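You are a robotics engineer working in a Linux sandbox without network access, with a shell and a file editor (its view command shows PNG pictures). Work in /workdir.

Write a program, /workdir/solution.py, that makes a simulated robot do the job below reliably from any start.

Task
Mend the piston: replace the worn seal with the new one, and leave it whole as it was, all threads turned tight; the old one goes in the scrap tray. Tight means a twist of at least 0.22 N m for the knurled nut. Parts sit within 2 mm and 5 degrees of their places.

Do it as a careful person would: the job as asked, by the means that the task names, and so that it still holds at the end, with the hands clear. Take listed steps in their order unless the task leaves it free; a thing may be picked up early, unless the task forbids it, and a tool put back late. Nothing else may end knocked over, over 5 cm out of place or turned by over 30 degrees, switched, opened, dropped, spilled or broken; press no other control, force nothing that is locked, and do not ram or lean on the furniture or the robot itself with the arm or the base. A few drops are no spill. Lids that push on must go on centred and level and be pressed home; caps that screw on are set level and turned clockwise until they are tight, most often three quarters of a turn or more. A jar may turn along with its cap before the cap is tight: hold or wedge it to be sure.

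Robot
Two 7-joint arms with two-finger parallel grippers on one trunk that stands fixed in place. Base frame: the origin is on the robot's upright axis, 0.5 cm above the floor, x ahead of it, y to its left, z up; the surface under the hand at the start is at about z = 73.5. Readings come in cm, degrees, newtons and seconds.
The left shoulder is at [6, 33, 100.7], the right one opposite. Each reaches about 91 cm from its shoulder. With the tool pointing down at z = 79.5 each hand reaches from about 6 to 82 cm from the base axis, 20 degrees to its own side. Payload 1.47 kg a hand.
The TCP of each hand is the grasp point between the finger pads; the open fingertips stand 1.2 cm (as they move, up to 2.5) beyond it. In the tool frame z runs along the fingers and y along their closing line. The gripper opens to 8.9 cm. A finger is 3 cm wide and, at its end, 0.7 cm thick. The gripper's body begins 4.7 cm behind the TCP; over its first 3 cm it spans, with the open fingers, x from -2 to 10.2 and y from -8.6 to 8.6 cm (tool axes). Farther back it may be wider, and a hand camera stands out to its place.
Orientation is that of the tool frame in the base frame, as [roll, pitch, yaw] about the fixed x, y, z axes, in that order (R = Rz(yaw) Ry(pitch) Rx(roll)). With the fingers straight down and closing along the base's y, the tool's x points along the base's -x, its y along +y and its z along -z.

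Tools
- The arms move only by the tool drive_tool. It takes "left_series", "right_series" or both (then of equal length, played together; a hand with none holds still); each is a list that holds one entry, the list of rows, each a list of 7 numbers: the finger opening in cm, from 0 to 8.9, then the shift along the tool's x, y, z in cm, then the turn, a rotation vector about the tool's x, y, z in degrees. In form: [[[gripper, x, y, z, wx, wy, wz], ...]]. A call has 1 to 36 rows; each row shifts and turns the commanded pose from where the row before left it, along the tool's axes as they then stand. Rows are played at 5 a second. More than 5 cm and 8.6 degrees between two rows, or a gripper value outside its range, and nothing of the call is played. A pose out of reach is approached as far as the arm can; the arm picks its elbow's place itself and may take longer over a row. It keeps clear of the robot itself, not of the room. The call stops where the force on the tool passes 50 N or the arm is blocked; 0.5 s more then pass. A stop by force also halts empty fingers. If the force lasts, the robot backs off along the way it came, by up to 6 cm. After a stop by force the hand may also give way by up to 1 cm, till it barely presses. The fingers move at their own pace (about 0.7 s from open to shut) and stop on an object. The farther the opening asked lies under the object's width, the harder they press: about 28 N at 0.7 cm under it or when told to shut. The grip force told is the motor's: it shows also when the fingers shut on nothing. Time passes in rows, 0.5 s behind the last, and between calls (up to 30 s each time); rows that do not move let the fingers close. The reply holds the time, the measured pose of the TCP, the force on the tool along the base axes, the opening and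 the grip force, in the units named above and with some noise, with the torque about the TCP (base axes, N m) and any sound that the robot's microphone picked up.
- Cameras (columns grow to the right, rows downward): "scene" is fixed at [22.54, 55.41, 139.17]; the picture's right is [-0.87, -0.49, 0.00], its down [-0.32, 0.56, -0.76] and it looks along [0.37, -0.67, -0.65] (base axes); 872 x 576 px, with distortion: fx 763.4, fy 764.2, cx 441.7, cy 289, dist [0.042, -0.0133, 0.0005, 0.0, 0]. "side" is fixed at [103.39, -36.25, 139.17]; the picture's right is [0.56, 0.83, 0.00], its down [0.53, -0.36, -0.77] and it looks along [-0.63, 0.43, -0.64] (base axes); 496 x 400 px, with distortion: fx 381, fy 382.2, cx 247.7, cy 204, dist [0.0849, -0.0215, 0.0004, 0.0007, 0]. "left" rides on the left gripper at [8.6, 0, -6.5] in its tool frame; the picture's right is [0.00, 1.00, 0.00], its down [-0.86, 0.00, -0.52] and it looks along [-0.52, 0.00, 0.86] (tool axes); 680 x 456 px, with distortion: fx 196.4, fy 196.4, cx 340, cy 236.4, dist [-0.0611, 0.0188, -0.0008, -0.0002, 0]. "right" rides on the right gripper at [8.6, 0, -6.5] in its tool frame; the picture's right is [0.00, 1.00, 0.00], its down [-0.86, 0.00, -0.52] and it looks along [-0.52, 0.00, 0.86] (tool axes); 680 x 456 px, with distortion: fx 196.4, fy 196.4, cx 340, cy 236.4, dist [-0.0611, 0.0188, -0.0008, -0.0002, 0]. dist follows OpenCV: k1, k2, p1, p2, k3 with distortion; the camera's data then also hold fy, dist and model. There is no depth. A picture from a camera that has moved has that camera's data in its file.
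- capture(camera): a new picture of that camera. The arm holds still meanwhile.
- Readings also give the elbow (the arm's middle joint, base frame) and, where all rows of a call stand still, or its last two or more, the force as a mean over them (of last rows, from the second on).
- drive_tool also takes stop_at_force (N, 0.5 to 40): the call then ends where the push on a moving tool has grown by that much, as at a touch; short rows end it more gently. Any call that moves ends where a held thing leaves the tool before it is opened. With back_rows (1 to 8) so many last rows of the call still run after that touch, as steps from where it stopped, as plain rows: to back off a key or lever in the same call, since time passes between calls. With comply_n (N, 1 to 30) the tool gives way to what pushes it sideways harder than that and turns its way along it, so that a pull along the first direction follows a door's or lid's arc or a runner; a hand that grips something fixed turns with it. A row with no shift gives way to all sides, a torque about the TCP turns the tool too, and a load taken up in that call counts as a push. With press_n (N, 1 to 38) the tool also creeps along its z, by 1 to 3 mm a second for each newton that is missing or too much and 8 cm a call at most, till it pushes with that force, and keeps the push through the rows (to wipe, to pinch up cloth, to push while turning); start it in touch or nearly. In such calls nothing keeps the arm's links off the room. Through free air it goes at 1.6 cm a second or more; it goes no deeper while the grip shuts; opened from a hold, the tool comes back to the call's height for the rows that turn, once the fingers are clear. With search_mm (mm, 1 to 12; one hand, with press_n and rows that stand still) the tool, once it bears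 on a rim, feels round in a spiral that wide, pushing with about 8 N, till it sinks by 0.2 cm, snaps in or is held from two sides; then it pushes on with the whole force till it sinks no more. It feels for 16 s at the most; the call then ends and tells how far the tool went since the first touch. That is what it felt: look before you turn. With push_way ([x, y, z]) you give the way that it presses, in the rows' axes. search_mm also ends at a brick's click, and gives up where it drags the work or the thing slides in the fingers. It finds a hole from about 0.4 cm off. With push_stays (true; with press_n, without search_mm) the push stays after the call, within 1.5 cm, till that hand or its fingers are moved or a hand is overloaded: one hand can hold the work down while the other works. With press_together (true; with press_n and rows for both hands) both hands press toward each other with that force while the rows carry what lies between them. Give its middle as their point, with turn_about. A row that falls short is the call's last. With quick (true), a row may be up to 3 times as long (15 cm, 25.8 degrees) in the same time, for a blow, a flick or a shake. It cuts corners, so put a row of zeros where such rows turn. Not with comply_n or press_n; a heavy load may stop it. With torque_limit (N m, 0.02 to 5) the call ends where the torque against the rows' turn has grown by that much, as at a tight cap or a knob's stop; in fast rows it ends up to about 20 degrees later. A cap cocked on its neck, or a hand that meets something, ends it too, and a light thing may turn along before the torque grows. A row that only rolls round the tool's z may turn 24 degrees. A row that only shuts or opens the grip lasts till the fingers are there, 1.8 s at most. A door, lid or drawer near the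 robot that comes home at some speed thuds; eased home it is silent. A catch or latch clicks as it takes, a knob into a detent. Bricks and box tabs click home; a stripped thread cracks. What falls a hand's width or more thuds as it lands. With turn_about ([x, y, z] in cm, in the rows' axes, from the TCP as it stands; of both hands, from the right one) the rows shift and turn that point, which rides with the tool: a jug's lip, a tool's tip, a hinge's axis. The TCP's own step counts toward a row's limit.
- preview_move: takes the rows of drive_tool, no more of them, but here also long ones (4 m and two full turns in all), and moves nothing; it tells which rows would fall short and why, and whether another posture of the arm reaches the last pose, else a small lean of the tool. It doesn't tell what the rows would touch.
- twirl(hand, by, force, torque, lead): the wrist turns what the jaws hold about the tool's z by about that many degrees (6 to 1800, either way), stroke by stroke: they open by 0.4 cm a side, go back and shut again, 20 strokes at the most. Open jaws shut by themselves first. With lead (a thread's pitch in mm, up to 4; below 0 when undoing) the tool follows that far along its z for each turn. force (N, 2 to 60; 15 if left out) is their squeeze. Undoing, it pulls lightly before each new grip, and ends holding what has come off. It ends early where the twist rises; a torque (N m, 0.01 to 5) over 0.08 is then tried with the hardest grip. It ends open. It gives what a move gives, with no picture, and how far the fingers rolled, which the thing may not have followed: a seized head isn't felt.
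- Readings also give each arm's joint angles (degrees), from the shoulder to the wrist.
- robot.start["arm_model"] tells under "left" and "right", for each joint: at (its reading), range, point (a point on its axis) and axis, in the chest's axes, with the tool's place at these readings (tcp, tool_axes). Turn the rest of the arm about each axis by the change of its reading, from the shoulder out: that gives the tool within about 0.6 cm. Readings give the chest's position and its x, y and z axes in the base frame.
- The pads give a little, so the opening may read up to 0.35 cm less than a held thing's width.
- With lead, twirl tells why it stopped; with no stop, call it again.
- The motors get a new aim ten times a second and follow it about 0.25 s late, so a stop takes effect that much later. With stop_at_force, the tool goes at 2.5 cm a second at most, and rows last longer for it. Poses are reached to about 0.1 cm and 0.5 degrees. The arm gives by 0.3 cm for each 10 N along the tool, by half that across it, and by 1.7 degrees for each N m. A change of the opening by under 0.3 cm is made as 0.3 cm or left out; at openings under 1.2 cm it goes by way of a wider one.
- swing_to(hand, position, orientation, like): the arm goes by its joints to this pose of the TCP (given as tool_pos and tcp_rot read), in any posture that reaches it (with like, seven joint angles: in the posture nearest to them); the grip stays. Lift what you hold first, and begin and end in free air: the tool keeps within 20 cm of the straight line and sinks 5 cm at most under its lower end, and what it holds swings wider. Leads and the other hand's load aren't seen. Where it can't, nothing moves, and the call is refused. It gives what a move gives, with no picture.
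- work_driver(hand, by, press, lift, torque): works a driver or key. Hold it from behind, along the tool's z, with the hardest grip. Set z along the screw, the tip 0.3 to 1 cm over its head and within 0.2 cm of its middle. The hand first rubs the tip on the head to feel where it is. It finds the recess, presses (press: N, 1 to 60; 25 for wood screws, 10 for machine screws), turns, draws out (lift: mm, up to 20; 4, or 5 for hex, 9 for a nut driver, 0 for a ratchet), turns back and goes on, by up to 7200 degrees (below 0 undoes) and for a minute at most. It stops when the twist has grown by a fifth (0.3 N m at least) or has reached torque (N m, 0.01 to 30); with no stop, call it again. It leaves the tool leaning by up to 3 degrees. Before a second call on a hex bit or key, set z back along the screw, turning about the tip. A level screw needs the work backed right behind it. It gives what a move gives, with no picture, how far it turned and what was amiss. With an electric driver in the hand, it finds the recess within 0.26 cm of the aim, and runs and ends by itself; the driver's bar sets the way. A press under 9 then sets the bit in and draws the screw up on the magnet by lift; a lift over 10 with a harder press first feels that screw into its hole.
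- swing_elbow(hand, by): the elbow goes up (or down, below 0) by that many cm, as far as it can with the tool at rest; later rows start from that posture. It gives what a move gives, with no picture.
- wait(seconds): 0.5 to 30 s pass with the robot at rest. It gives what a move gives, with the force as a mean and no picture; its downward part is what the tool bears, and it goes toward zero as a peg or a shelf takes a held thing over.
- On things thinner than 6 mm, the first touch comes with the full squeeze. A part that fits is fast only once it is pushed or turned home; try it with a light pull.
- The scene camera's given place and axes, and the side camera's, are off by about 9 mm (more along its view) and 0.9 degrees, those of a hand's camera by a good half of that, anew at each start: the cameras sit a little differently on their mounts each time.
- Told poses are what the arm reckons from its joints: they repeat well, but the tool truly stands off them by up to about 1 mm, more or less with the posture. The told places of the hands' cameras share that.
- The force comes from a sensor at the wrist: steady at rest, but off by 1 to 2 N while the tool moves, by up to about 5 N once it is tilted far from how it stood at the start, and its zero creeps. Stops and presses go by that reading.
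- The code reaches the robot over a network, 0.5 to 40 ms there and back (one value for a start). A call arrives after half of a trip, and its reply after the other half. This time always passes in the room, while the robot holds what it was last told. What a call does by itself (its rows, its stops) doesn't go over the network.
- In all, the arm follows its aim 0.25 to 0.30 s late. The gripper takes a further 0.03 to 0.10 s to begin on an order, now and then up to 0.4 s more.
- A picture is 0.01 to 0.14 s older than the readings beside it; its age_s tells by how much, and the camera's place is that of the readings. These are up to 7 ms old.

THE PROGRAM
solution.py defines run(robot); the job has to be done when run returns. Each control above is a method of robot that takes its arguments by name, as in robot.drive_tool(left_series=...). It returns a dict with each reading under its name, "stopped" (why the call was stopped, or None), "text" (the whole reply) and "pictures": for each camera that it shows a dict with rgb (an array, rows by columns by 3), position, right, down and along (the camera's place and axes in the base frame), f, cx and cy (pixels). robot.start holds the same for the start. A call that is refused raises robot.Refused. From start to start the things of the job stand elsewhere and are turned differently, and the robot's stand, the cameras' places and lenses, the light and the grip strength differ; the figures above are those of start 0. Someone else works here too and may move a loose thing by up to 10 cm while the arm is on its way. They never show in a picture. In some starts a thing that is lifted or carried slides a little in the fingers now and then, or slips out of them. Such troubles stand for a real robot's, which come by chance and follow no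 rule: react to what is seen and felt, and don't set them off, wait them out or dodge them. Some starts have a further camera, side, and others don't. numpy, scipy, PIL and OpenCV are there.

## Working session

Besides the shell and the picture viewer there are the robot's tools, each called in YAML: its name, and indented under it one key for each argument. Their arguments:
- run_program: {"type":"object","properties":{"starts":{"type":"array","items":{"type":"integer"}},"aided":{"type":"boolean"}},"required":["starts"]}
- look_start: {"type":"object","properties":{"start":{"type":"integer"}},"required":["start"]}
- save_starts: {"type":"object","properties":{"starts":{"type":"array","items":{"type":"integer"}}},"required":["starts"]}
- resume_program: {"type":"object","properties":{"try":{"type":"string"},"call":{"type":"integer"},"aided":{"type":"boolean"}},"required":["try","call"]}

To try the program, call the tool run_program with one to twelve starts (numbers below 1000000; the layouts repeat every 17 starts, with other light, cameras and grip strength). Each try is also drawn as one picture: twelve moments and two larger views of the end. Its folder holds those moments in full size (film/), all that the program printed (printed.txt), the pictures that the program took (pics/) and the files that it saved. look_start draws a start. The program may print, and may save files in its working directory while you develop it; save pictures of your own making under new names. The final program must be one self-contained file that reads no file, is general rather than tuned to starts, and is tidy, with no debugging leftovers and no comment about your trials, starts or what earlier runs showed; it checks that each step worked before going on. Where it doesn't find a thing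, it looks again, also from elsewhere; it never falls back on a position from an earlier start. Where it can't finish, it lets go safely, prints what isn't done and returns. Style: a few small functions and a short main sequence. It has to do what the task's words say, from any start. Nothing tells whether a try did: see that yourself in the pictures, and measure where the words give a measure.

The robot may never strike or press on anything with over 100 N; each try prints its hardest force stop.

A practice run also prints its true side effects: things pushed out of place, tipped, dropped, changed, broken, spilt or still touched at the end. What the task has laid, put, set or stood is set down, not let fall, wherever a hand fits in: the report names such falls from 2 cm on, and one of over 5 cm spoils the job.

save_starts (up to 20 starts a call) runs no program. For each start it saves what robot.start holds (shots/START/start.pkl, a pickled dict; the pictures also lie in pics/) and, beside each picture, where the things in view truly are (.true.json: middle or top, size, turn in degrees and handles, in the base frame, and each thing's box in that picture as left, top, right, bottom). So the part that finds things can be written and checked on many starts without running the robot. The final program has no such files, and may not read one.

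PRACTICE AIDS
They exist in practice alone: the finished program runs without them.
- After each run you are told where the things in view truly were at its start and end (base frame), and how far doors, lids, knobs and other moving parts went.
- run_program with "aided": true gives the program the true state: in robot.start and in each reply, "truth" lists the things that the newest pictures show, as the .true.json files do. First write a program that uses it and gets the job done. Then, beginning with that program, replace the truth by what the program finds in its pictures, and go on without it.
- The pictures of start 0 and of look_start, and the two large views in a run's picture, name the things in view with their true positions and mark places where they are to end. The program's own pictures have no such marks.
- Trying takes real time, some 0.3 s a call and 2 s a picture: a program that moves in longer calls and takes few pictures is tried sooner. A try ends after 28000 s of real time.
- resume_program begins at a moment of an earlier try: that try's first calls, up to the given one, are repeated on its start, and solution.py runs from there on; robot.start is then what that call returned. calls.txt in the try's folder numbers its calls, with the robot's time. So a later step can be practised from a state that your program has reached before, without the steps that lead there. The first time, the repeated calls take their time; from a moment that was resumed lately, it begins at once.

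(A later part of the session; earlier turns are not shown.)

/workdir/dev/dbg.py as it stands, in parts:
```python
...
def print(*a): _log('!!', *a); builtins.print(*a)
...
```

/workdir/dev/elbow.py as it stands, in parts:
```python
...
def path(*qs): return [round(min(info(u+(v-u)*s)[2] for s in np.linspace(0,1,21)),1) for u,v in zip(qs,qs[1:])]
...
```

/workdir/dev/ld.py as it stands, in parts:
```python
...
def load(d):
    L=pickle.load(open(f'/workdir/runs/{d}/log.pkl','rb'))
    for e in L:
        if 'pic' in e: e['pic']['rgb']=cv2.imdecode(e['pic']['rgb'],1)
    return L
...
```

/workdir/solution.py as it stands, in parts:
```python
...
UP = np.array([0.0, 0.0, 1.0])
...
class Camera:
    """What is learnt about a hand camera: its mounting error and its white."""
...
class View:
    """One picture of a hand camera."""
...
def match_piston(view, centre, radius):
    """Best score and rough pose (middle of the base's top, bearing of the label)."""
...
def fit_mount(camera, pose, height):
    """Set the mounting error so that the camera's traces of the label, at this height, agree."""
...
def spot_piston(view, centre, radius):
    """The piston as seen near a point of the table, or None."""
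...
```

run_program:
  starts: [2006,2007,2008,2009,2010,2011,2012,2013,2014]

```text
start 2006: the program ran to its end; ended at 667 s after 252 calls; force stops 0; side effects: none; picture: runs/036_start2006/film.png
truly, at the start (base frame, cm): filler piston middle [55.8, 4.9, 79.9], turned -83.0 degrees; seal middle [58.2, -18.9, 75.0], turned -94.0 degrees; guide ring middle [55.8, 4.9, 83.6], turned -83.0 degrees; end plate middle [55.8, 4.9, 84.7], turned -83.0 degrees; knurled nut middle [55.8, 4.9, 86.0], turned -83.0 degrees; worn seal middle [55.8, 4.9, 82.4], turned -83.0 degrees; scrap tray top [54.3, 19.8, 74.4], turned -83.0 degrees; scrap tray middle [54.3, 19.8, 75.5], turned -83.0 degrees; service tray middle [58.2, -18.9, 74.6], turned -94.0 degrees
truly, at the end (base frame, cm): filler piston middle [55.8, 4.9, 79.9], turned -83.0 degrees; seal middle [55.8, 4.9, 82.4], turned -73.0 degrees; guide ring middle [55.8, 4.9, 83.5], turned -84.0 degrees; end plate middle [55.8, 4.9, 84.6], turned -84.0 degrees; knurled nut middle [55.8, 4.9, 86.0], turned 64.0 degrees; worn seal middle [54.1, 19.8, 75.0], turned -69.0 degrees; scrap tray top [54.3, 19.8, 74.4], turned -83.0 degrees; scrap tray middle [54.3, 19.8, 75.5], turned -83.0 degrees; service tray middle [58.3, -18.9, 74.6], turned -94.0 degrees
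The nut took a twist of 0.36 N m.
The piston is mended.

start 2007: the program ran to its end; ended at 691 s after 265 calls; force stops 0; side effects: none; picture: runs/036_start2007/film.png
truly, at the start (base frame, cm): filler piston middle [43.0, 1.4, 79.1], turned -113.0 degrees; seal middle [42.4, -24.6, 74.1], turned -107.0 degrees; guide ring middle [43.0, 1.4, 82.7], turned -113.0 degrees; end plate middle [43.0, 1.4, 83.8], turned -113.0 degrees; knurled nut middle [43.0, 1.4, 85.2], turned -113.0 degrees; worn seal middle [43.0, 1.4, 81.5], turned -113.0 degrees; scrap tray top [45.9, 21.1, 73.5], turned -83.0 degrees; scrap tray middle [45.9, 21.1, 74.6], turned -83.0 degrees; service tray middle [42.4, -24.6, 73.7], turned -107.0 degrees; piston leaflet middle [75.7, -7.2, 86.4], turned -105.0 degrees
truly, at the end (base frame, cm): filler piston middle [43.0, 1.4, 79.1], turned -113.0 degrees; seal middle [43.0, 1.5, 81.5], turned -87.0 degrees; guide ring middle [43.0, 1.4, 82.7], turned -116.0 degrees; end plate middle [43.0, 1.3, 83.8], turned -117.0 degrees; knurled nut middle [43.0, 1.4, 85.2], turned 41.0 degrees; worn seal middle [46.0, 20.9, 74.1], turned -95.0 degrees; scrap tray top [46.0, 21.0, 73.5], turned -83.0 degrees; service tray middle [42.4, -24.5, 73.7], turned -107.0 degrees; scrap tray middle [46.0, 21.0, 74.6], turned -83.0 degrees
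The nut took a twist of 0.36 N m.
The piston is mended.

start 2008: the program ran to its end; ended at 662 s after 237 calls; force stops 0; side effects: none; picture: runs/036_start2008/film.png
truly, at the start (base frame, cm): filler piston middle [60.6, 11.7, 80.9], turned -61.0 degrees; seal middle [47.1, -15.3, 75.9], turned -85.0 degrees; guide ring middle [60.6, 11.7, 84.5], turned -61.0 degrees; end plate middle [60.6, 11.7, 85.6], turned -61.0 degrees; knurled nut middle [60.6, 11.7, 87.0], turned -61.0 degrees; worn seal middle [60.6, 11.7, 83.3], turned -61.0 degrees; scrap tray top [50.4, 31.2, 75.3], turned -70.0 degrees; scrap tray middle [50.4, 31.2, 76.4], turned -70.0 degrees; service tray middle [47.1, -15.3, 75.5], turned -85.0 degrees
truly, at the end (base frame, cm): filler piston middle [60.7, 11.7, 80.9], turned -61.0 degrees; seal middle [60.7, 11.7, 83.3], turned -72.0 degrees; guide ring middle [60.7, 11.7, 84.5], turned -61.0 degrees; end plate middle [60.6, 11.7, 85.6], turned -62.0 degrees; knurled nut middle [60.7, 11.7, 87.0], turned 85.0 degrees; worn seal middle [50.5, 31.3, 75.9], turned -42.0 degrees; scrap tray top [50.4, 31.2, 75.3], turned -70.0 degrees; scrap tray middle [50.4, 31.2, 76.4], turned -70.0 degrees; service tray middle [47.1, -15.3, 75.5], turned -85.0 degrees
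The nut took a twist of 0.37 N m.
The piston is mended.

start 2009: the program ran to its end; ended at 687 s after 253 calls; force stops 0; side effects: none; picture: runs/036_start2009/film.png
truly, at the start (base frame, cm): filler piston middle [59.8, 2.2, 79.8], turned -84.0 degrees; seal middle [54.6, -23.5, 74.8], turned -73.0 degrees; guide ring middle [59.8, 2.2, 83.4], turned -84.0 degrees; end plate middle [59.8, 2.2, 84.5], turned -84.0 degrees; knurled nut middle [59.8, 2.2, 85.9], turned -84.0 degrees; worn seal middle [59.8, 2.2, 82.2], turned -84.0 degrees; scrap tray top [61.0, 21.0, 74.2], turned -88.0 degrees; scrap tray middle [61.0, 21.0, 75.3], turned -88.0 degrees; service tray middle [54.6, -23.5, 74.4], turned -73.0 degrees
truly, at the end (base frame, cm): filler piston middle [59.8, 2.2, 79.8], turned -84.0 degrees; seal middle [59.8, 2.2, 82.2], turned -49.0 degrees; guide ring middle [59.8, 2.1, 83.4], turned -84.0 degrees; end plate middle [59.8, 2.1, 84.5], turned -84.0 degrees; knurled nut middle [59.8, 2.2, 85.9], turned 63.0 degrees; worn seal middle [60.8, 20.8, 74.8], turned -66.0 degrees; scrap tray top [61.1, 21.0, 74.2], turned -88.0 degrees; service tray middle [54.6, -23.4, 74.4], turned -73.0 degrees; scrap tray middle [61.1, 21.0, 75.3], turned -88.0 degrees
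The nut took a twist of 0.36 N m.
The piston is mended.

start 2010: the program ran to its end; ended at 686 s after 253 calls; force stops 0; side effects: none; picture: runs/036_start2010/film.png
truly, at the start (base frame, cm): filler piston middle [63.0, 3.6, 80.7], turned -83.0 degrees; seal middle [54.3, -21.0, 75.8], turned -76.0 degrees; guide ring middle [63.0, 3.6, 84.4], turned -83.0 degrees; end plate middle [63.0, 3.6, 85.5], turned -83.0 degrees; knurled nut middle [63.0, 3.6, 86.9], turned -83.0 degrees; worn seal middle [63.0, 3.6, 83.2], turned -83.0 degrees; scrap tray top [49.8, 20.1, 75.2], turned -99.0 degrees; scrap tray middle [49.8, 20.1, 76.3], turned -99.0 degrees; service tray middle [54.3, -21.0, 75.4], turned -76.0 degrees
truly, at the end (base frame, cm): filler piston middle [63.0, 3.5, 80.7], turned -83.0 degrees; seal middle [63.0, 3.6, 83.2], turned -57.0 degrees; guide ring middle [63.0, 3.6, 84.4], turned -84.0 degrees; end plate middle [63.0, 3.5, 85.5], turned -84.0 degrees; knurled nut middle [63.0, 3.5, 86.9], turned 65.0 degrees; worn seal middle [49.6, 20.0, 75.8], turned -72.0 degrees; scrap tray top [49.8, 20.1, 75.2], turned -99.0 degrees; scrap tray middle [49.8, 20.1, 76.3], turned -99.0 degrees; service tray middle [54.3, -21.0, 75.4], turned -76.0 degrees
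The nut took a twist of 0.35 N m.
The piston is mended.

start 2011: the program ran to its end; ended at 683 s after 250 calls; force stops 0; side effects: none; picture: runs/036_start2011/film.png
truly, at the start (base frame, cm): filler piston middle [57.4, -19.7, 80.7], turned -71.0 degrees; seal middle [43.5, -41.4, 75.7], turned -107.0 degrees; guide ring middle [57.4, -19.7, 84.3], turned -71.0 degrees; end plate middle [57.4, -19.7, 85.4], turned -71.0 degrees; knurled nut middle [57.4, -19.7, 86.8], turned -71.0 degrees; worn seal middle [57.4, -19.7, 83.1], turned -71.0 degrees; scrap tray top [57.0, 2.3, 75.1], turned -107.0 degrees; service tray middle [43.5, -41.4, 75.3], turned -107.0 degrees
truly, at the end (base frame, cm): filler piston middle [57.4, -19.7, 80.7], turned -71.0 degrees; seal middle [57.4, -19.7, 83.1], turned -73.0 degrees; guide ring middle [57.4, -19.6, 84.3], turned -71.0 degrees; end plate middle [57.4, -19.7, 85.4], turned -71.0 degrees; knurled nut middle [57.4, -19.7, 86.8], turned -101.0 degrees; worn seal middle [56.9, 2.3, 75.7], turned -50.0 degrees; scrap tray top [57.1, 2.3, 75.1], turned -107.0 degrees; service tray middle [43.5, -41.4, 75.3], turned -107.0 degrees
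Trouble: the new seal is not where it was seen.
The nut took a twist of 0.37 N m.
The piston is mended.

start 2012: the program ran to its end; ended at 818 s after 284 calls; force stops 0; side effects: none; picture: runs/036_start2012/film.png
truly, at the start (base frame, cm): filler piston middle [60.6, 0.6, 80.6], turned -88.0 degrees; seal middle [44.8, -21.6, 75.7], turned -93.0 degrees; guide ring middle [60.6, 0.6, 84.3], turned -88.0 degrees; end plate middle [60.6, 0.6, 85.4], turned -88.0 degrees; knurled nut middle [60.6, 0.6, 86.8], turned -88.0 degrees; worn seal middle [60.6, 0.6, 83.1], turned -88.0 degrees; scrap tray top [56.7, 20.5, 75.1], turned -131.0 degrees; scrap tray middle [56.7, 20.5, 76.2], turned -131.0 degrees; service tray middle [44.8, -21.6, 75.3], turned -93.0 degrees
truly, at the end (base frame, cm): filler piston middle [60.6, 0.6, 80.6], turned -88.0 degrees; seal middle [60.6, 0.7, 83.1], turned -76.0 degrees; guide ring middle [60.6, 0.6, 84.3], turned -82.0 degrees; end plate middle [60.6, 0.7, 85.4], turned -90.0 degrees; knurled nut middle [60.6, 0.6, 86.8], turned -116.0 degrees; worn seal middle [56.3, 20.5, 75.7], turned -71.0 degrees; scrap tray top [56.8, 20.5, 75.1], turned -131.0 degrees; service tray middle [44.8, -21.7, 75.3], turned -93.0 degrees; scrap tray middle [56.8, 20.5, 76.2], turned -131.0 degrees
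Trouble: the guide ring is not in the fingers.
Trouble: the new seal is not where it was seen.
The nut took a twist of 0.35 N m.
The piston is mended.

start 2013: the program ran to its end; ended at 764 s after 286 calls; force stops 0; side effects: none; picture: runs/036_start2013/film.png
truly, at the start (base frame, cm): filler piston middle [62.3, 10.5, 80.9], turned -81.0 degrees; seal middle [53.5, -13.4, 75.9], turned -78.0 degrees; guide ring middle [62.3, 10.5, 84.5], turned -81.0 degrees; end plate middle [62.3, 10.5, 85.6], turned -81.0 degrees; knurled nut middle [62.3, 10.5, 87.0], turned -81.0 degrees; worn seal middle [62.3, 10.5, 83.3], turned -81.0 degrees; scrap tray top [58.8, 32.2, 75.3], turned -118.0 degrees; scrap tray middle [58.8, 32.2, 76.4], turned -118.0 degrees; service tray middle [53.5, -13.4, 75.5], turned -78.0 degrees
truly, at the end (base frame, cm): filler piston middle [62.3, 10.5, 80.9], turned -81.0 degrees; seal middle [62.4, 10.5, 83.3], turned -65.0 degrees; guide ring middle [62.3, 10.5, 84.5], turned -93.0 degrees; end plate middle [62.3, 10.5, 85.6], turned -93.0 degrees; knurled nut middle [62.3, 10.5, 87.0], turned 53.0 degrees; worn seal middle [58.6, 32.0, 75.9], turned -61.0 degrees; scrap tray top [58.8, 32.2, 75.3], turned -118.0 degrees; scrap tray middle [58.8, 32.2, 76.4], turned -118.0 degrees; service tray middle [53.5, -13.4, 75.5], turned -78.0 degrees
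Trouble: the knurled nut is not in the fingers.
Trouble: the guide ring is not in the fingers.
The nut took a twist of 0.35 N m.
The piston is mended.

start 2014: the program ran to its end; ended at 675 s after 270 calls; force stops 0; side effects: none; picture: runs/036_start2014/film.png
truly, at the start (base frame, cm): filler piston middle [61.3, 1.4, 80.9], turned -81.0 degrees; seal middle [64.4, -26.2, 75.9], turned -94.0 degrees; guide ring middle [61.3, 1.4, 84.5], turned -81.0 degrees; end plate middle [61.3, 1.4, 85.6], turned -81.0 degrees; knurled nut middle [61.3, 1.4, 87.0], turned -81.0 degrees; worn seal middle [61.3, 1.4, 83.3], turned -81.0 degrees; scrap tray top [61.4, 19.4, 75.3], turned -71.0 degrees; scrap tray middle [61.4, 19.4, 76.4], turned -71.0 degrees; service tray middle [64.4, -26.2, 75.5], turned -94.0 degrees
truly, at the end (base frame, cm): filler piston middle [61.3, 1.4, 80.9], turned -81.0 degrees; seal middle [61.3, 1.4, 83.3], turned -75.0 degrees; guide ring middle [61.3, 1.3, 84.5], turned -82.0 degrees; end plate middle [61.3, 1.4, 85.6], turned -82.0 degrees; knurled nut middle [61.3, 1.4, 87.0], turned -113.0 degrees; worn seal middle [61.5, 19.6, 75.9], turned -65.0 degrees; scrap tray top [61.5, 19.3, 75.3], turned -71.0 degrees; scrap tray middle [61.5, 19.3, 76.4], turned -71.0 degrees; service tray middle [64.4, -26.2, 75.5], turned -94.0 degrees
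The nut took a twist of 0.44 N m.
The piston is mended.
```

run_program:
  starts: [2015,2016,2017,2018,2019,2020,2021,2022]

```text
start 2015: the program ran to its end; ended at 693 s after 261 calls; force stops 0; side effects: none; picture: runs/037_start2015/film.png
truly, at the start (base frame, cm): filler piston middle [50.0, -2.0, 79.0], turned -76.0 degrees; seal middle [51.3, -28.0, 74.0], turned -84.0 degrees; guide ring middle [50.0, -2.0, 82.6], turned -76.0 degrees; end plate middle [50.0, -2.0, 83.7], turned -76.0 degrees; knurled nut middle [50.0, -2.0, 85.1], turned -76.0 degrees; worn seal middle [50.0, -2.0, 81.4], turned -76.0 degrees; scrap tray top [63.1, 12.6, 73.4], turned -101.0 degrees; service tray middle [51.3, -28.0, 73.6], turned -84.0 degrees; scrap tray middle [63.1, 12.6, 74.5], turned -101.0 degrees
truly, at the end (base frame, cm): filler piston middle [50.0, -2.0, 79.0], turned -76.0 degrees; seal middle [50.0, -2.0, 81.4], turned -54.0 degrees; guide ring middle [49.9, -2.0, 82.6], turned -75.0 degrees; end plate middle [50.0, -2.0, 83.7], turned -76.0 degrees; knurled nut middle [50.0, -2.0, 85.1], turned 76.0 degrees; worn seal middle [63.0, 12.4, 74.0], turned -62.0 degrees; scrap tray top [63.1, 12.5, 73.4], turned -101.0 degrees; service tray middle [51.3, -27.9, 73.6], turned -84.0 degrees
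The nut took a twist of 0.36 N m.
The piston is mended.

start 2016: the program ran to its end; ended at 815 s after 309 calls; force stops 0; side effects: none; picture: runs/037_start2016/film.png
truly, at the start (base frame, cm): filler piston middle [45.2, -0.6, 80.8], turned -71.0 degrees; seal middle [47.3, -25.2, 75.9], turned -88.0 degrees; guide ring middle [45.2, -0.6, 84.5], turned -71.0 degrees; end plate middle [45.2, -0.6, 85.6], turned -71.0 degrees; knurled nut middle [45.2, -0.6, 87.0], turned -71.0 degrees; worn seal middle [45.2, -0.6, 83.3], turned -71.0 degrees; scrap tray top [57.6, 17.2, 75.3], turned -87.0 degrees; service tray middle [47.3, -25.2, 75.5], turned -88.0 degrees; scrap tray middle [57.6, 17.2, 76.4], turned -87.0 degrees
truly, at the end (base frame, cm): filler piston middle [45.2, -0.6, 80.8], turned -71.0 degrees; seal middle [45.3, -0.6, 83.3], turned -65.0 degrees; guide ring middle [45.2, -0.7, 84.5], turned -78.0 degrees; end plate middle [45.2, -0.7, 85.5], turned -65.0 degrees; knurled nut middle [45.2, -0.6, 86.9], turned -113.0 degrees; worn seal middle [57.5, 17.1, 75.9], turned -56.0 degrees; scrap tray top [57.6, 17.2, 75.3], turned -87.0 degrees; service tray middle [47.3, -25.2, 75.5], turned -88.0 degrees; scrap tray middle [57.6, 17.2, 76.4], turned -87.0 degrees
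Trouble: the guide ring is not in the fingers.
Trouble: the end plate is not in the fingers.
The nut took a twist of 0.39 N m.
The piston is mended.

start 2017: the program ran to its end; ended at 796 s after 289 calls; force stops 0; side effects: none; picture: runs/037_start2017/film.png
truly, at the start (base frame, cm): filler piston middle [63.5, 4.1, 80.5], turned -104.0 degrees; seal middle [72.8, -21.1, 75.5], turned -64.0 degrees; guide ring middle [63.5, 4.1, 84.1], turned -104.0 degrees; end plate middle [63.5, 4.1, 85.2], turned -104.0 degrees; knurled nut middle [63.5, 4.1, 86.6], turned -104.0 degrees; worn seal middle [63.5, 4.1, 82.9], turned -104.0 degrees; scrap tray top [65.9, 23.4, 74.9], turned -90.0 degrees; service tray middle [72.8, -21.1, 75.1], turned -64.0 degrees
truly, at the end (base frame, cm): filler piston middle [63.5, 4.1, 80.5], turned -104.0 degrees; seal middle [63.5, 4.1, 82.9], turned 111.0 degrees; guide ring middle [63.4, 4.1, 84.1], turned -103.0 degrees; end plate middle [63.4, 4.1, 85.2], turned -104.0 degrees; knurled nut middle [63.5, 4.1, 86.6], turned 50.0 degrees; worn seal middle [65.6, 23.2, 75.5], turned -87.0 degrees; scrap tray top [65.9, 23.4, 74.9], turned -90.0 degrees; scrap tray middle [65.9, 23.4, 76.0], turned -90.0 degrees
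Trouble: the new seal is not where it was seen.
The nut took a twist of 0.39 N m.
The piston is mended.

start 2018: the program ran to its end; ended at 659 s after 240 calls; force stops 0; side effects: none; picture: runs/037_start2018/film.png
truly, at the start (base frame, cm): filler piston middle [62.1, 3.3, 79.0], turned -115.0 degrees; seal middle [47.8, -17.8, 74.1], turned -92.0 degrees; guide ring middle [62.1, 3.3, 82.7], turned -115.0 degrees; end plate middle [62.1, 3.3, 83.8], turned -115.0 degrees; knurled nut middle [62.1, 3.3, 85.2], turned -115.0 degrees; worn seal middle [62.1, 3.3, 81.5], turned -115.0 degrees; scrap tray top [66.8, 24.1, 73.5], turned -121.0 degrees; service tray middle [47.8, -17.8, 73.7], turned -92.0 degrees; scrap tray middle [66.8, 24.1, 74.6], turned -121.0 degrees
truly, at the end (base frame, cm): filler piston middle [62.1, 3.3, 79.0], turned -115.0 degrees; seal middle [62.1, 3.3, 81.5], turned -85.0 degrees; guide ring middle [62.1, 3.3, 82.7], turned -116.0 degrees; end plate middle [62.1, 3.3, 83.8], turned -115.0 degrees; knurled nut middle [62.1, 3.3, 85.2], turned 33.0 degrees; worn seal middle [66.5, 24.0, 74.1], turned -96.0 degrees; scrap tray top [66.8, 24.1, 73.5], turned -121.0 degrees; service tray middle [47.8, -17.8, 73.7], turned -92.0 degrees; scrap tray middle [66.8, 24.1, 74.6], turned -121.0 degrees
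The nut took a twist of 0.41 N m.
The piston is mended.

start 2019: the program ran to its end; ended at 673 s after 253 calls; force stops 0; side effects: none; picture: runs/037_start2019/film.png
truly, at the start (base frame, cm): filler piston middle [61.2, 6.5, 79.2], turned -79.0 degrees; seal middle [61.8, -20.7, 74.2], turned -66.0 degrees; guide ring middle [61.2, 6.5, 82.8], turned -79.0 degrees; end plate middle [61.2, 6.5, 83.9], turned -79.0 degrees; knurled nut middle [61.2, 6.5, 85.3], turned -79.0 degrees; worn seal middle [61.2, 6.5, 81.6], turned -79.0 degrees; scrap tray top [58.9, 23.1, 73.6], turned -73.0 degrees; scrap tray middle [58.9, 23.1, 74.7], turned -73.0 degrees
truly, at the end (base frame, cm): filler piston middle [61.2, 6.5, 79.2], turned -79.0 degrees; seal middle [61.2, 6.5, 81.6], turned -43.0 degrees; guide ring middle [61.1, 6.5, 82.8], turned -79.0 degrees; end plate middle [61.2, 6.5, 83.9], turned -79.0 degrees; knurled nut middle [61.2, 6.5, 85.3], turned 71.0 degrees; worn seal middle [59.0, 23.2, 74.2], turned -64.0 degrees; scrap tray top [58.9, 23.1, 73.6], turned -73.0 degrees; scrap tray middle [58.9, 23.1, 74.7], turned -73.0 degrees; service tray middle [61.8, -20.7, 73.8], turned -66.0 degrees
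The nut took a twist of 0.38 N m.
The piston is mended.

start 2020: the program ran to its end; ended at 649 s after 239 calls; force stops 0; side effects: none; picture: runs/037_start2020/film.png
truly, at the start (base frame, cm): filler piston middle [56.3, 9.6, 80.3], turned -83.0 degrees; seal middle [52.4, -15.8, 75.4], turned -79.0 degrees; guide ring middle [56.3, 9.6, 84.0], turned -83.0 degrees; end plate middle [56.3, 9.6, 85.1], turned -83.0 degrees; knurled nut middle [56.3, 9.6, 86.5], turned -83.0 degrees; worn seal middle [56.3, 9.6, 82.8], turned -83.0 degrees; scrap tray top [53.8, 28.6, 74.8], turned -78.0 degrees; service tray middle [52.4, -15.8, 75.0], turned -79.0 degrees; scrap tray middle [53.8, 28.6, 75.9], turned -78.0 degrees
truly, at the end (base frame, cm): filler piston middle [56.3, 9.6, 80.3], turned -83.0 degrees; seal middle [56.3, 9.6, 82.8], turned -66.0 degrees; guide ring middle [56.3, 9.6, 84.0], turned -83.0 degrees; end plate middle [56.3, 9.6, 85.0], turned -83.0 degrees; knurled nut middle [56.3, 9.6, 86.4], turned 53.0 degrees; worn seal middle [53.6, 28.3, 75.4], turned -63.0 degrees; scrap tray top [53.9, 28.6, 74.8], turned -78.0 degrees; scrap tray middle [53.9, 28.6, 75.9], turned -78.0 degrees; service tray middle [52.4, -15.8, 75.0], turned -79.0 degrees
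The nut took a twist of 0.35 N m.
The piston is mended.

start 2021: the program ran to its end; ended at 669 s after 236 calls; force stops 0; side effects: none; picture: runs/037_start2021/film.png
truly, at the start (base frame, cm): filler piston middle [43.8, 17.9, 79.3], turned -75.0 degrees; seal middle [48.3, -6.7, 74.3], turned -105.0 degrees; guide ring middle [43.8, 17.9, 82.9], turned -75.0 degrees; end plate middle [43.8, 17.9, 84.0], turned -75.0 degrees; knurled nut middle [43.8, 17.9, 85.4], turned -75.0 degrees; worn seal middle [43.8, 17.9, 81.7], turned -75.0 degrees; scrap tray top [47.2, 33.9, 73.7], turned -80.0 degrees; scrap tray middle [47.2, 33.9, 74.8], turned -80.0 degrees; service tray middle [48.3, -6.7, 73.9], turned -105.0 degrees; piston leaflet middle [75.9, 15.5, 86.6], turned -83.0 degrees
truly, at the end (base frame, cm): filler piston middle [43.8, 17.9, 79.3], turned -75.0 degrees; seal middle [43.9, 17.9, 81.7], turned -93.0 degrees; guide ring middle [43.9, 17.9, 82.9], turned -75.0 degrees; end plate middle [43.9, 17.9, 84.0], turned -75.0 degrees; knurled nut middle [43.8, 17.9, 85.4], turned 73.0 degrees; worn seal middle [47.1, 33.6, 74.3], turned -18.0 degrees; scrap tray top [47.2, 33.8, 73.7], turned -80.0 degrees; scrap tray middle [47.2, 33.8, 74.8], turned -80.0 degrees; service tray middle [48.3, -6.7, 73.9], turned -105.0 degrees
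The nut took a twist of 0.35 N m.
The piston is mended.

start 2022: the program ran to its end; ended at 895 s after 306 calls; force stops 0; side effects: none; picture: runs/037_start2022/film.png
truly, at the start (base frame, cm): filler piston middle [68.8, 3.9, 79.3], turned -87.0 degrees; seal middle [54.1, -21.3, 74.3], turned -86.0 degrees; guide ring middle [68.8, 3.9, 82.9], turned -87.0 degrees; end plate middle [68.8, 3.9, 84.0], turned -87.0 degrees; knurled nut middle [68.8, 3.9, 85.4], turned -87.0 degrees; worn seal middle [68.8, 3.9, 81.7], turned -87.0 degrees; scrap tray top [59.8, 21.5, 73.7], turned -89.0 degrees; scrap tray middle [59.8, 21.5, 74.8], turned -89.0 degrees; service tray middle [54.1, -21.3, 73.9], turned -86.0 degrees
truly, at the end (base frame, cm): filler piston middle [68.8, 3.9, 79.3], turned -87.0 degrees; seal middle [68.8, 3.8, 81.7], turned -100.0 degrees; guide ring middle [68.8, 3.9, 82.9], turned -87.0 degrees; end plate middle [68.8, 3.9, 84.0], turned -88.0 degrees; knurled nut middle [68.8, 3.9, 85.4], turned 61.0 degrees; worn seal middle [59.7, 21.3, 74.3], turned -74.0 degrees; scrap tray top [59.8, 21.5, 73.7], turned -89.0 degrees; service tray middle [54.1, -21.3, 73.9], turned -86.0 degrees; scrap tray middle [59.8, 21.5, 74.8], turned -89.0 degrees
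Trouble: the views of the piston do not agree.
Trouble: the new seal is not where it was seen.
The nut took a twist of 0.36 N m.
The piston is mended.
```

View /workdir/runs/037_start2022/film.png

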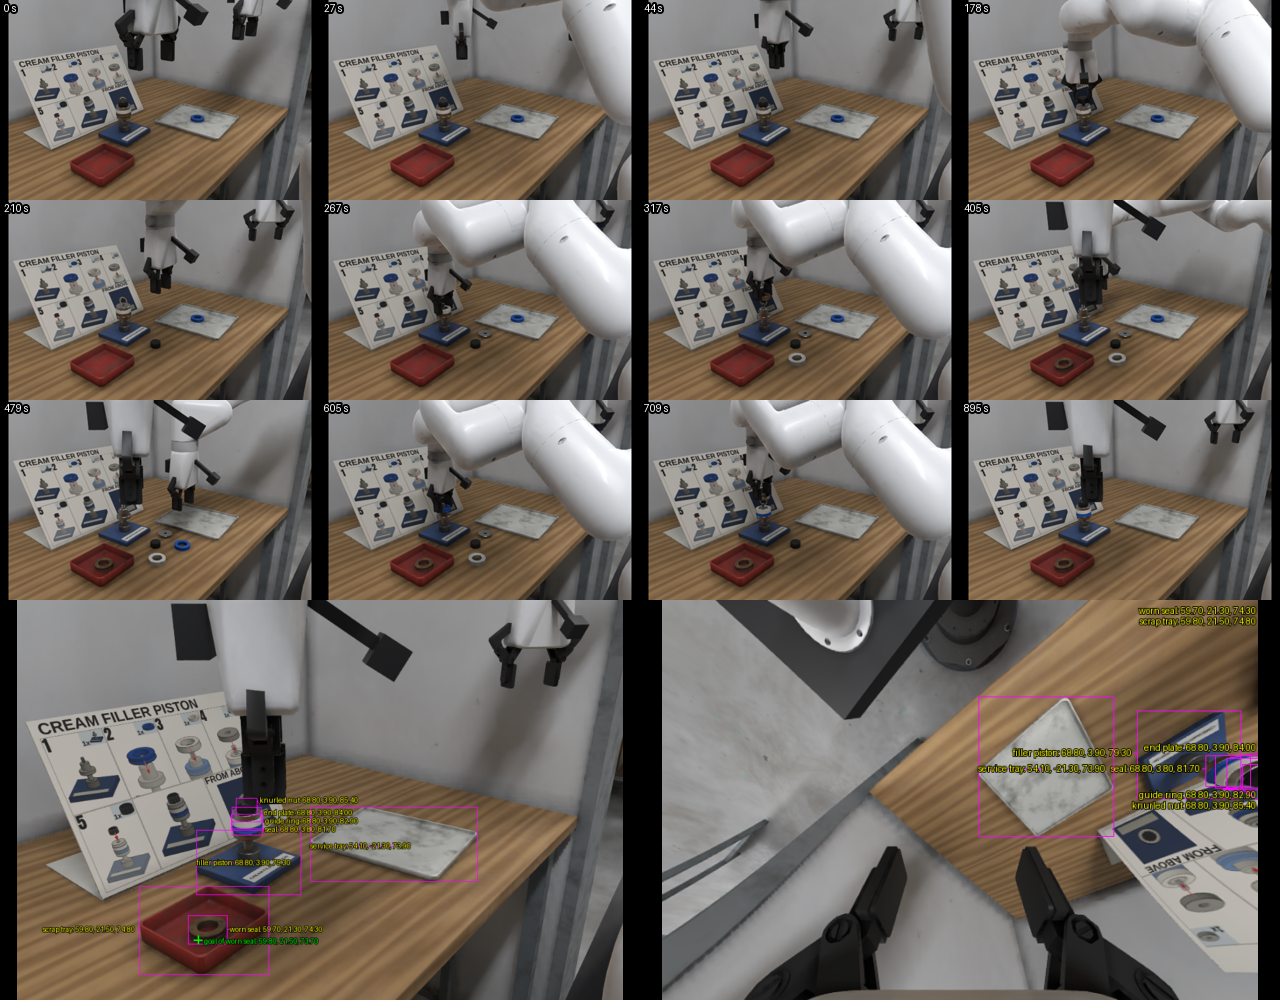

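View /workdir/runs/037_start2016/film.png

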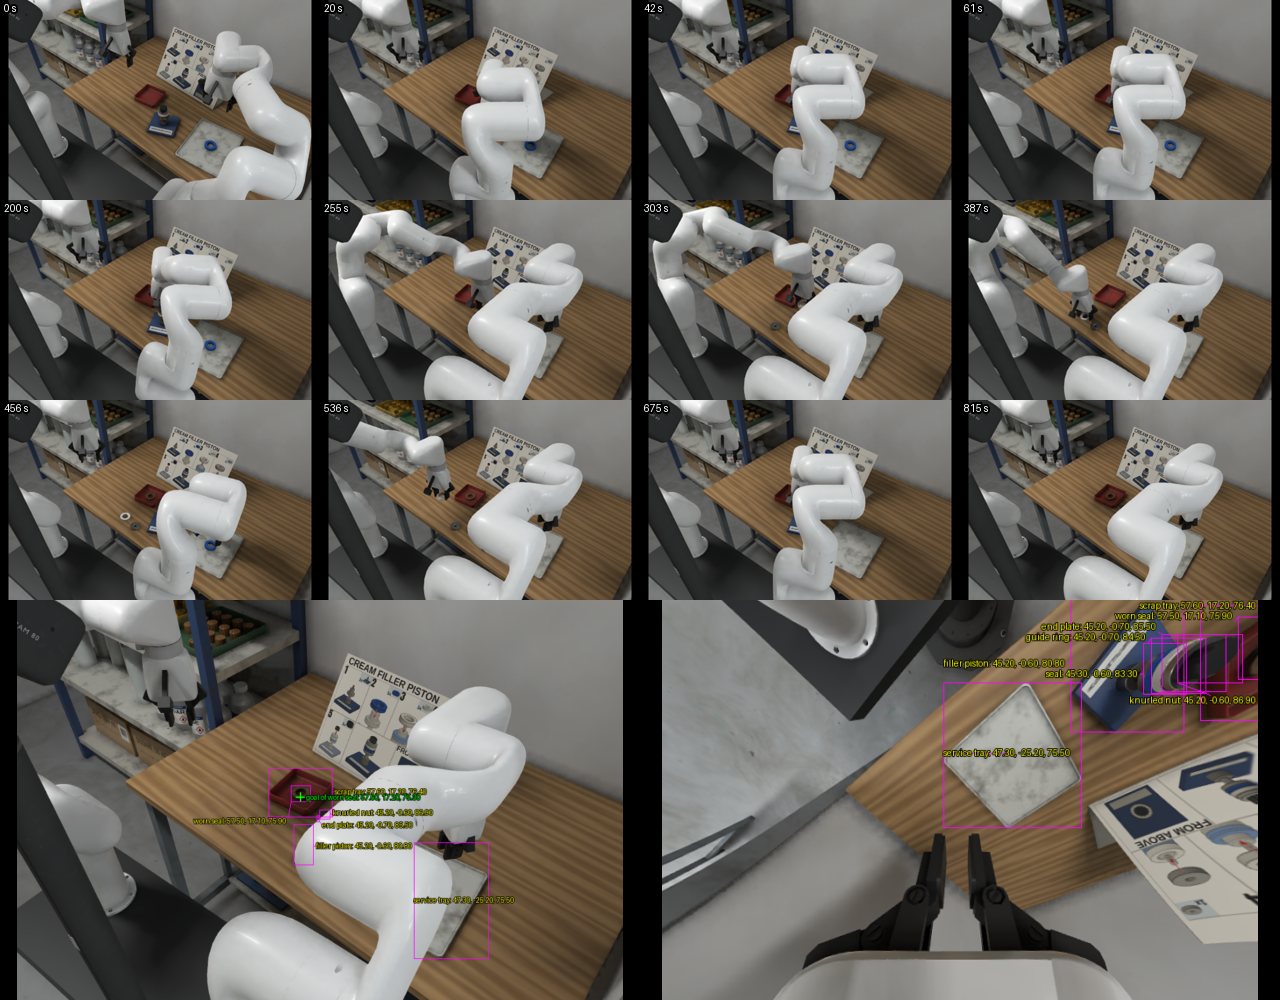

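```bash
cd /workdir && ls runs/037_start2022 runs/037_start2022/pics | tr '\n' ' ' | sed 's/[0-9]*_[a-z]*.json //g' | cut -c1-1500; echo; cmp solution.py old/solution_v7.py && echo same
```

```text
runs/037_start2022: calls.txt film film.png pics printed.txt solution.py  runs/037_start2022/pics: 000_left.png 000_right.png 000_scene.png 000_side.png 010_right.png 015_left.png 017_left.png 020_left.png 022_left.png 024_left.png 027_left.png 029_left.png 036_left.png 039_left.png 041_left.png 043_left.png 071_left.png 073_left.png 092_left.png 094_left.png 112_left.png 132_left.png 141_left.png 143_left.png 147_right.png 149_right.png 151_right.png 154_right.png 156_right.png 158_right.png 161_right.png 163_right.png 165_right.png 167_right.png 170_right.png 172_right.png 174_right.png 179_right.png 182_right.png 188_right.png 197_right.png 199_right.png 206_left.png 209_left.png 215_left.png 217_left.png 221_left.png 225_left.png 230_left.png 258_left.png 265_left.png 268_left.png 273_left.png 282_left.png 288_left.png 291_left.png 296_left.png 305_left.png 311_left.png 314_left.png 320_left.png 338_left.png 

same
```

```bash
cd /workdir && cat > /tmp/c.py <<'EOF'
import json,sys; sys.path.insert(0,'/workdir'); sys.dont_write_bytecode=True
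from solution import *
from PIL import Image
np.set_printoptions(precision=2,suppress=True)
def V(n,cam):
    f=f'runs/037_start2022/pics/{n:03d}_left'; p=json.load(open(f+'.json')); p={k:(np.array(v) if isinstance(v,list) else v) for k,v in p.items()}; p['rgb']=np.array(Image.open(f+'.png').convert('RGB')); return View(p,cam)
cam=Camera(); c=np.array([68.8,3.9,73.8])
for n in (15,17,20,22,24,27,29,36,39,41,43):
    v=V(n,cam); s=spot_piston(v,c,3); print(n,v.picture['position'],round(match_piston(v,c+2*UP,3)[0],2), s and (s.pose,round(s.agreement,2)))
S=[spot_piston(V(n,cam),c,3) for n in (17,20,22,24)]
cam.traces=[s.trace for s in S if s]; print(fit_mount(cam,spot_piston(V(15,cam),c,3).pose,75.8),cam.mount)
EOF
python3 /tmp/c.py; sed -n 11,46p runs/037_start2022/calls.txt | awk '{printf "%s:%s ",$1,substr($4,1,3)}'
```

```text
15 [60.42  2.36 96.75] 0.42 (array([ 67.94,   3.98,  76.36, 184.63]), np.float64(1.0))
17 [64.08  1.78 96.75] 0.44 (array([ 69.01,   3.14,  76.34, 184.52]), np.float64(1.0))
20 [ 55.39  -4.07 109.31] 0.41 (array([ 67.98,   3.61,  76.25, 184.7 ]), np.float64(1.0))
22 [53.45  9.35 96.74] 0.47 (array([ 68.07,   4.16,  76.32, 184.67]), np.float64(1.0))
24 [60.93  4.24 96.74] 0.43 (array([ 67.99,   4.08,  76.36, 184.63]), np.float64(1.0))
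27 [59.47  2.57 96.76] 0.4 (array([ 67.95,   4.02,  76.3 , 184.63]), np.float64(1.0))
29 [60.41  2.4  96.71] 0.39 (array([ 67.92,   3.96,  76.32, 184.6 ]), np.float64(1.0))
36 [ 49.51   6.65 108.75] 0.52 (array([ 68.  ,   4.18,  76.36, 184.73]), np.float64(1.0))
39 [ 49.58   6.56 108.76] 0.49 (array([ 67.97,   4.17,  76.34, 184.67]), np.float64(1.0))
41 [ 48.22   3.12 101.24] 0.35 (array([ 67.86,   4.31,  76.35, 184.38]), np.float64(1.0))
43 [60.36  2.39 96.21] 0.39 (array([ 67.92,   3.99,  76.32, 184.64]), np.float64(1.0))
1.0 [-0.12  0.36  0.84 -0.22 -0.52  0.86]
11:dri 12:cap 13:dri 14:cap 15:dri 16:cap 17:dri 18:cap 19:dri 20:cap 21:dri 22:cap 23:dri 24:cap 25:dri 26:dri 27:dri 28:dri 29:dri 30:cap 31:dri 32:cap 33:dri 34:cap 35:dri 36:cap 37:dri 38:dri 39:dri 40:dri 41:dri 42:dri 43:dri 44:twi 45:twi 46:dri 
```

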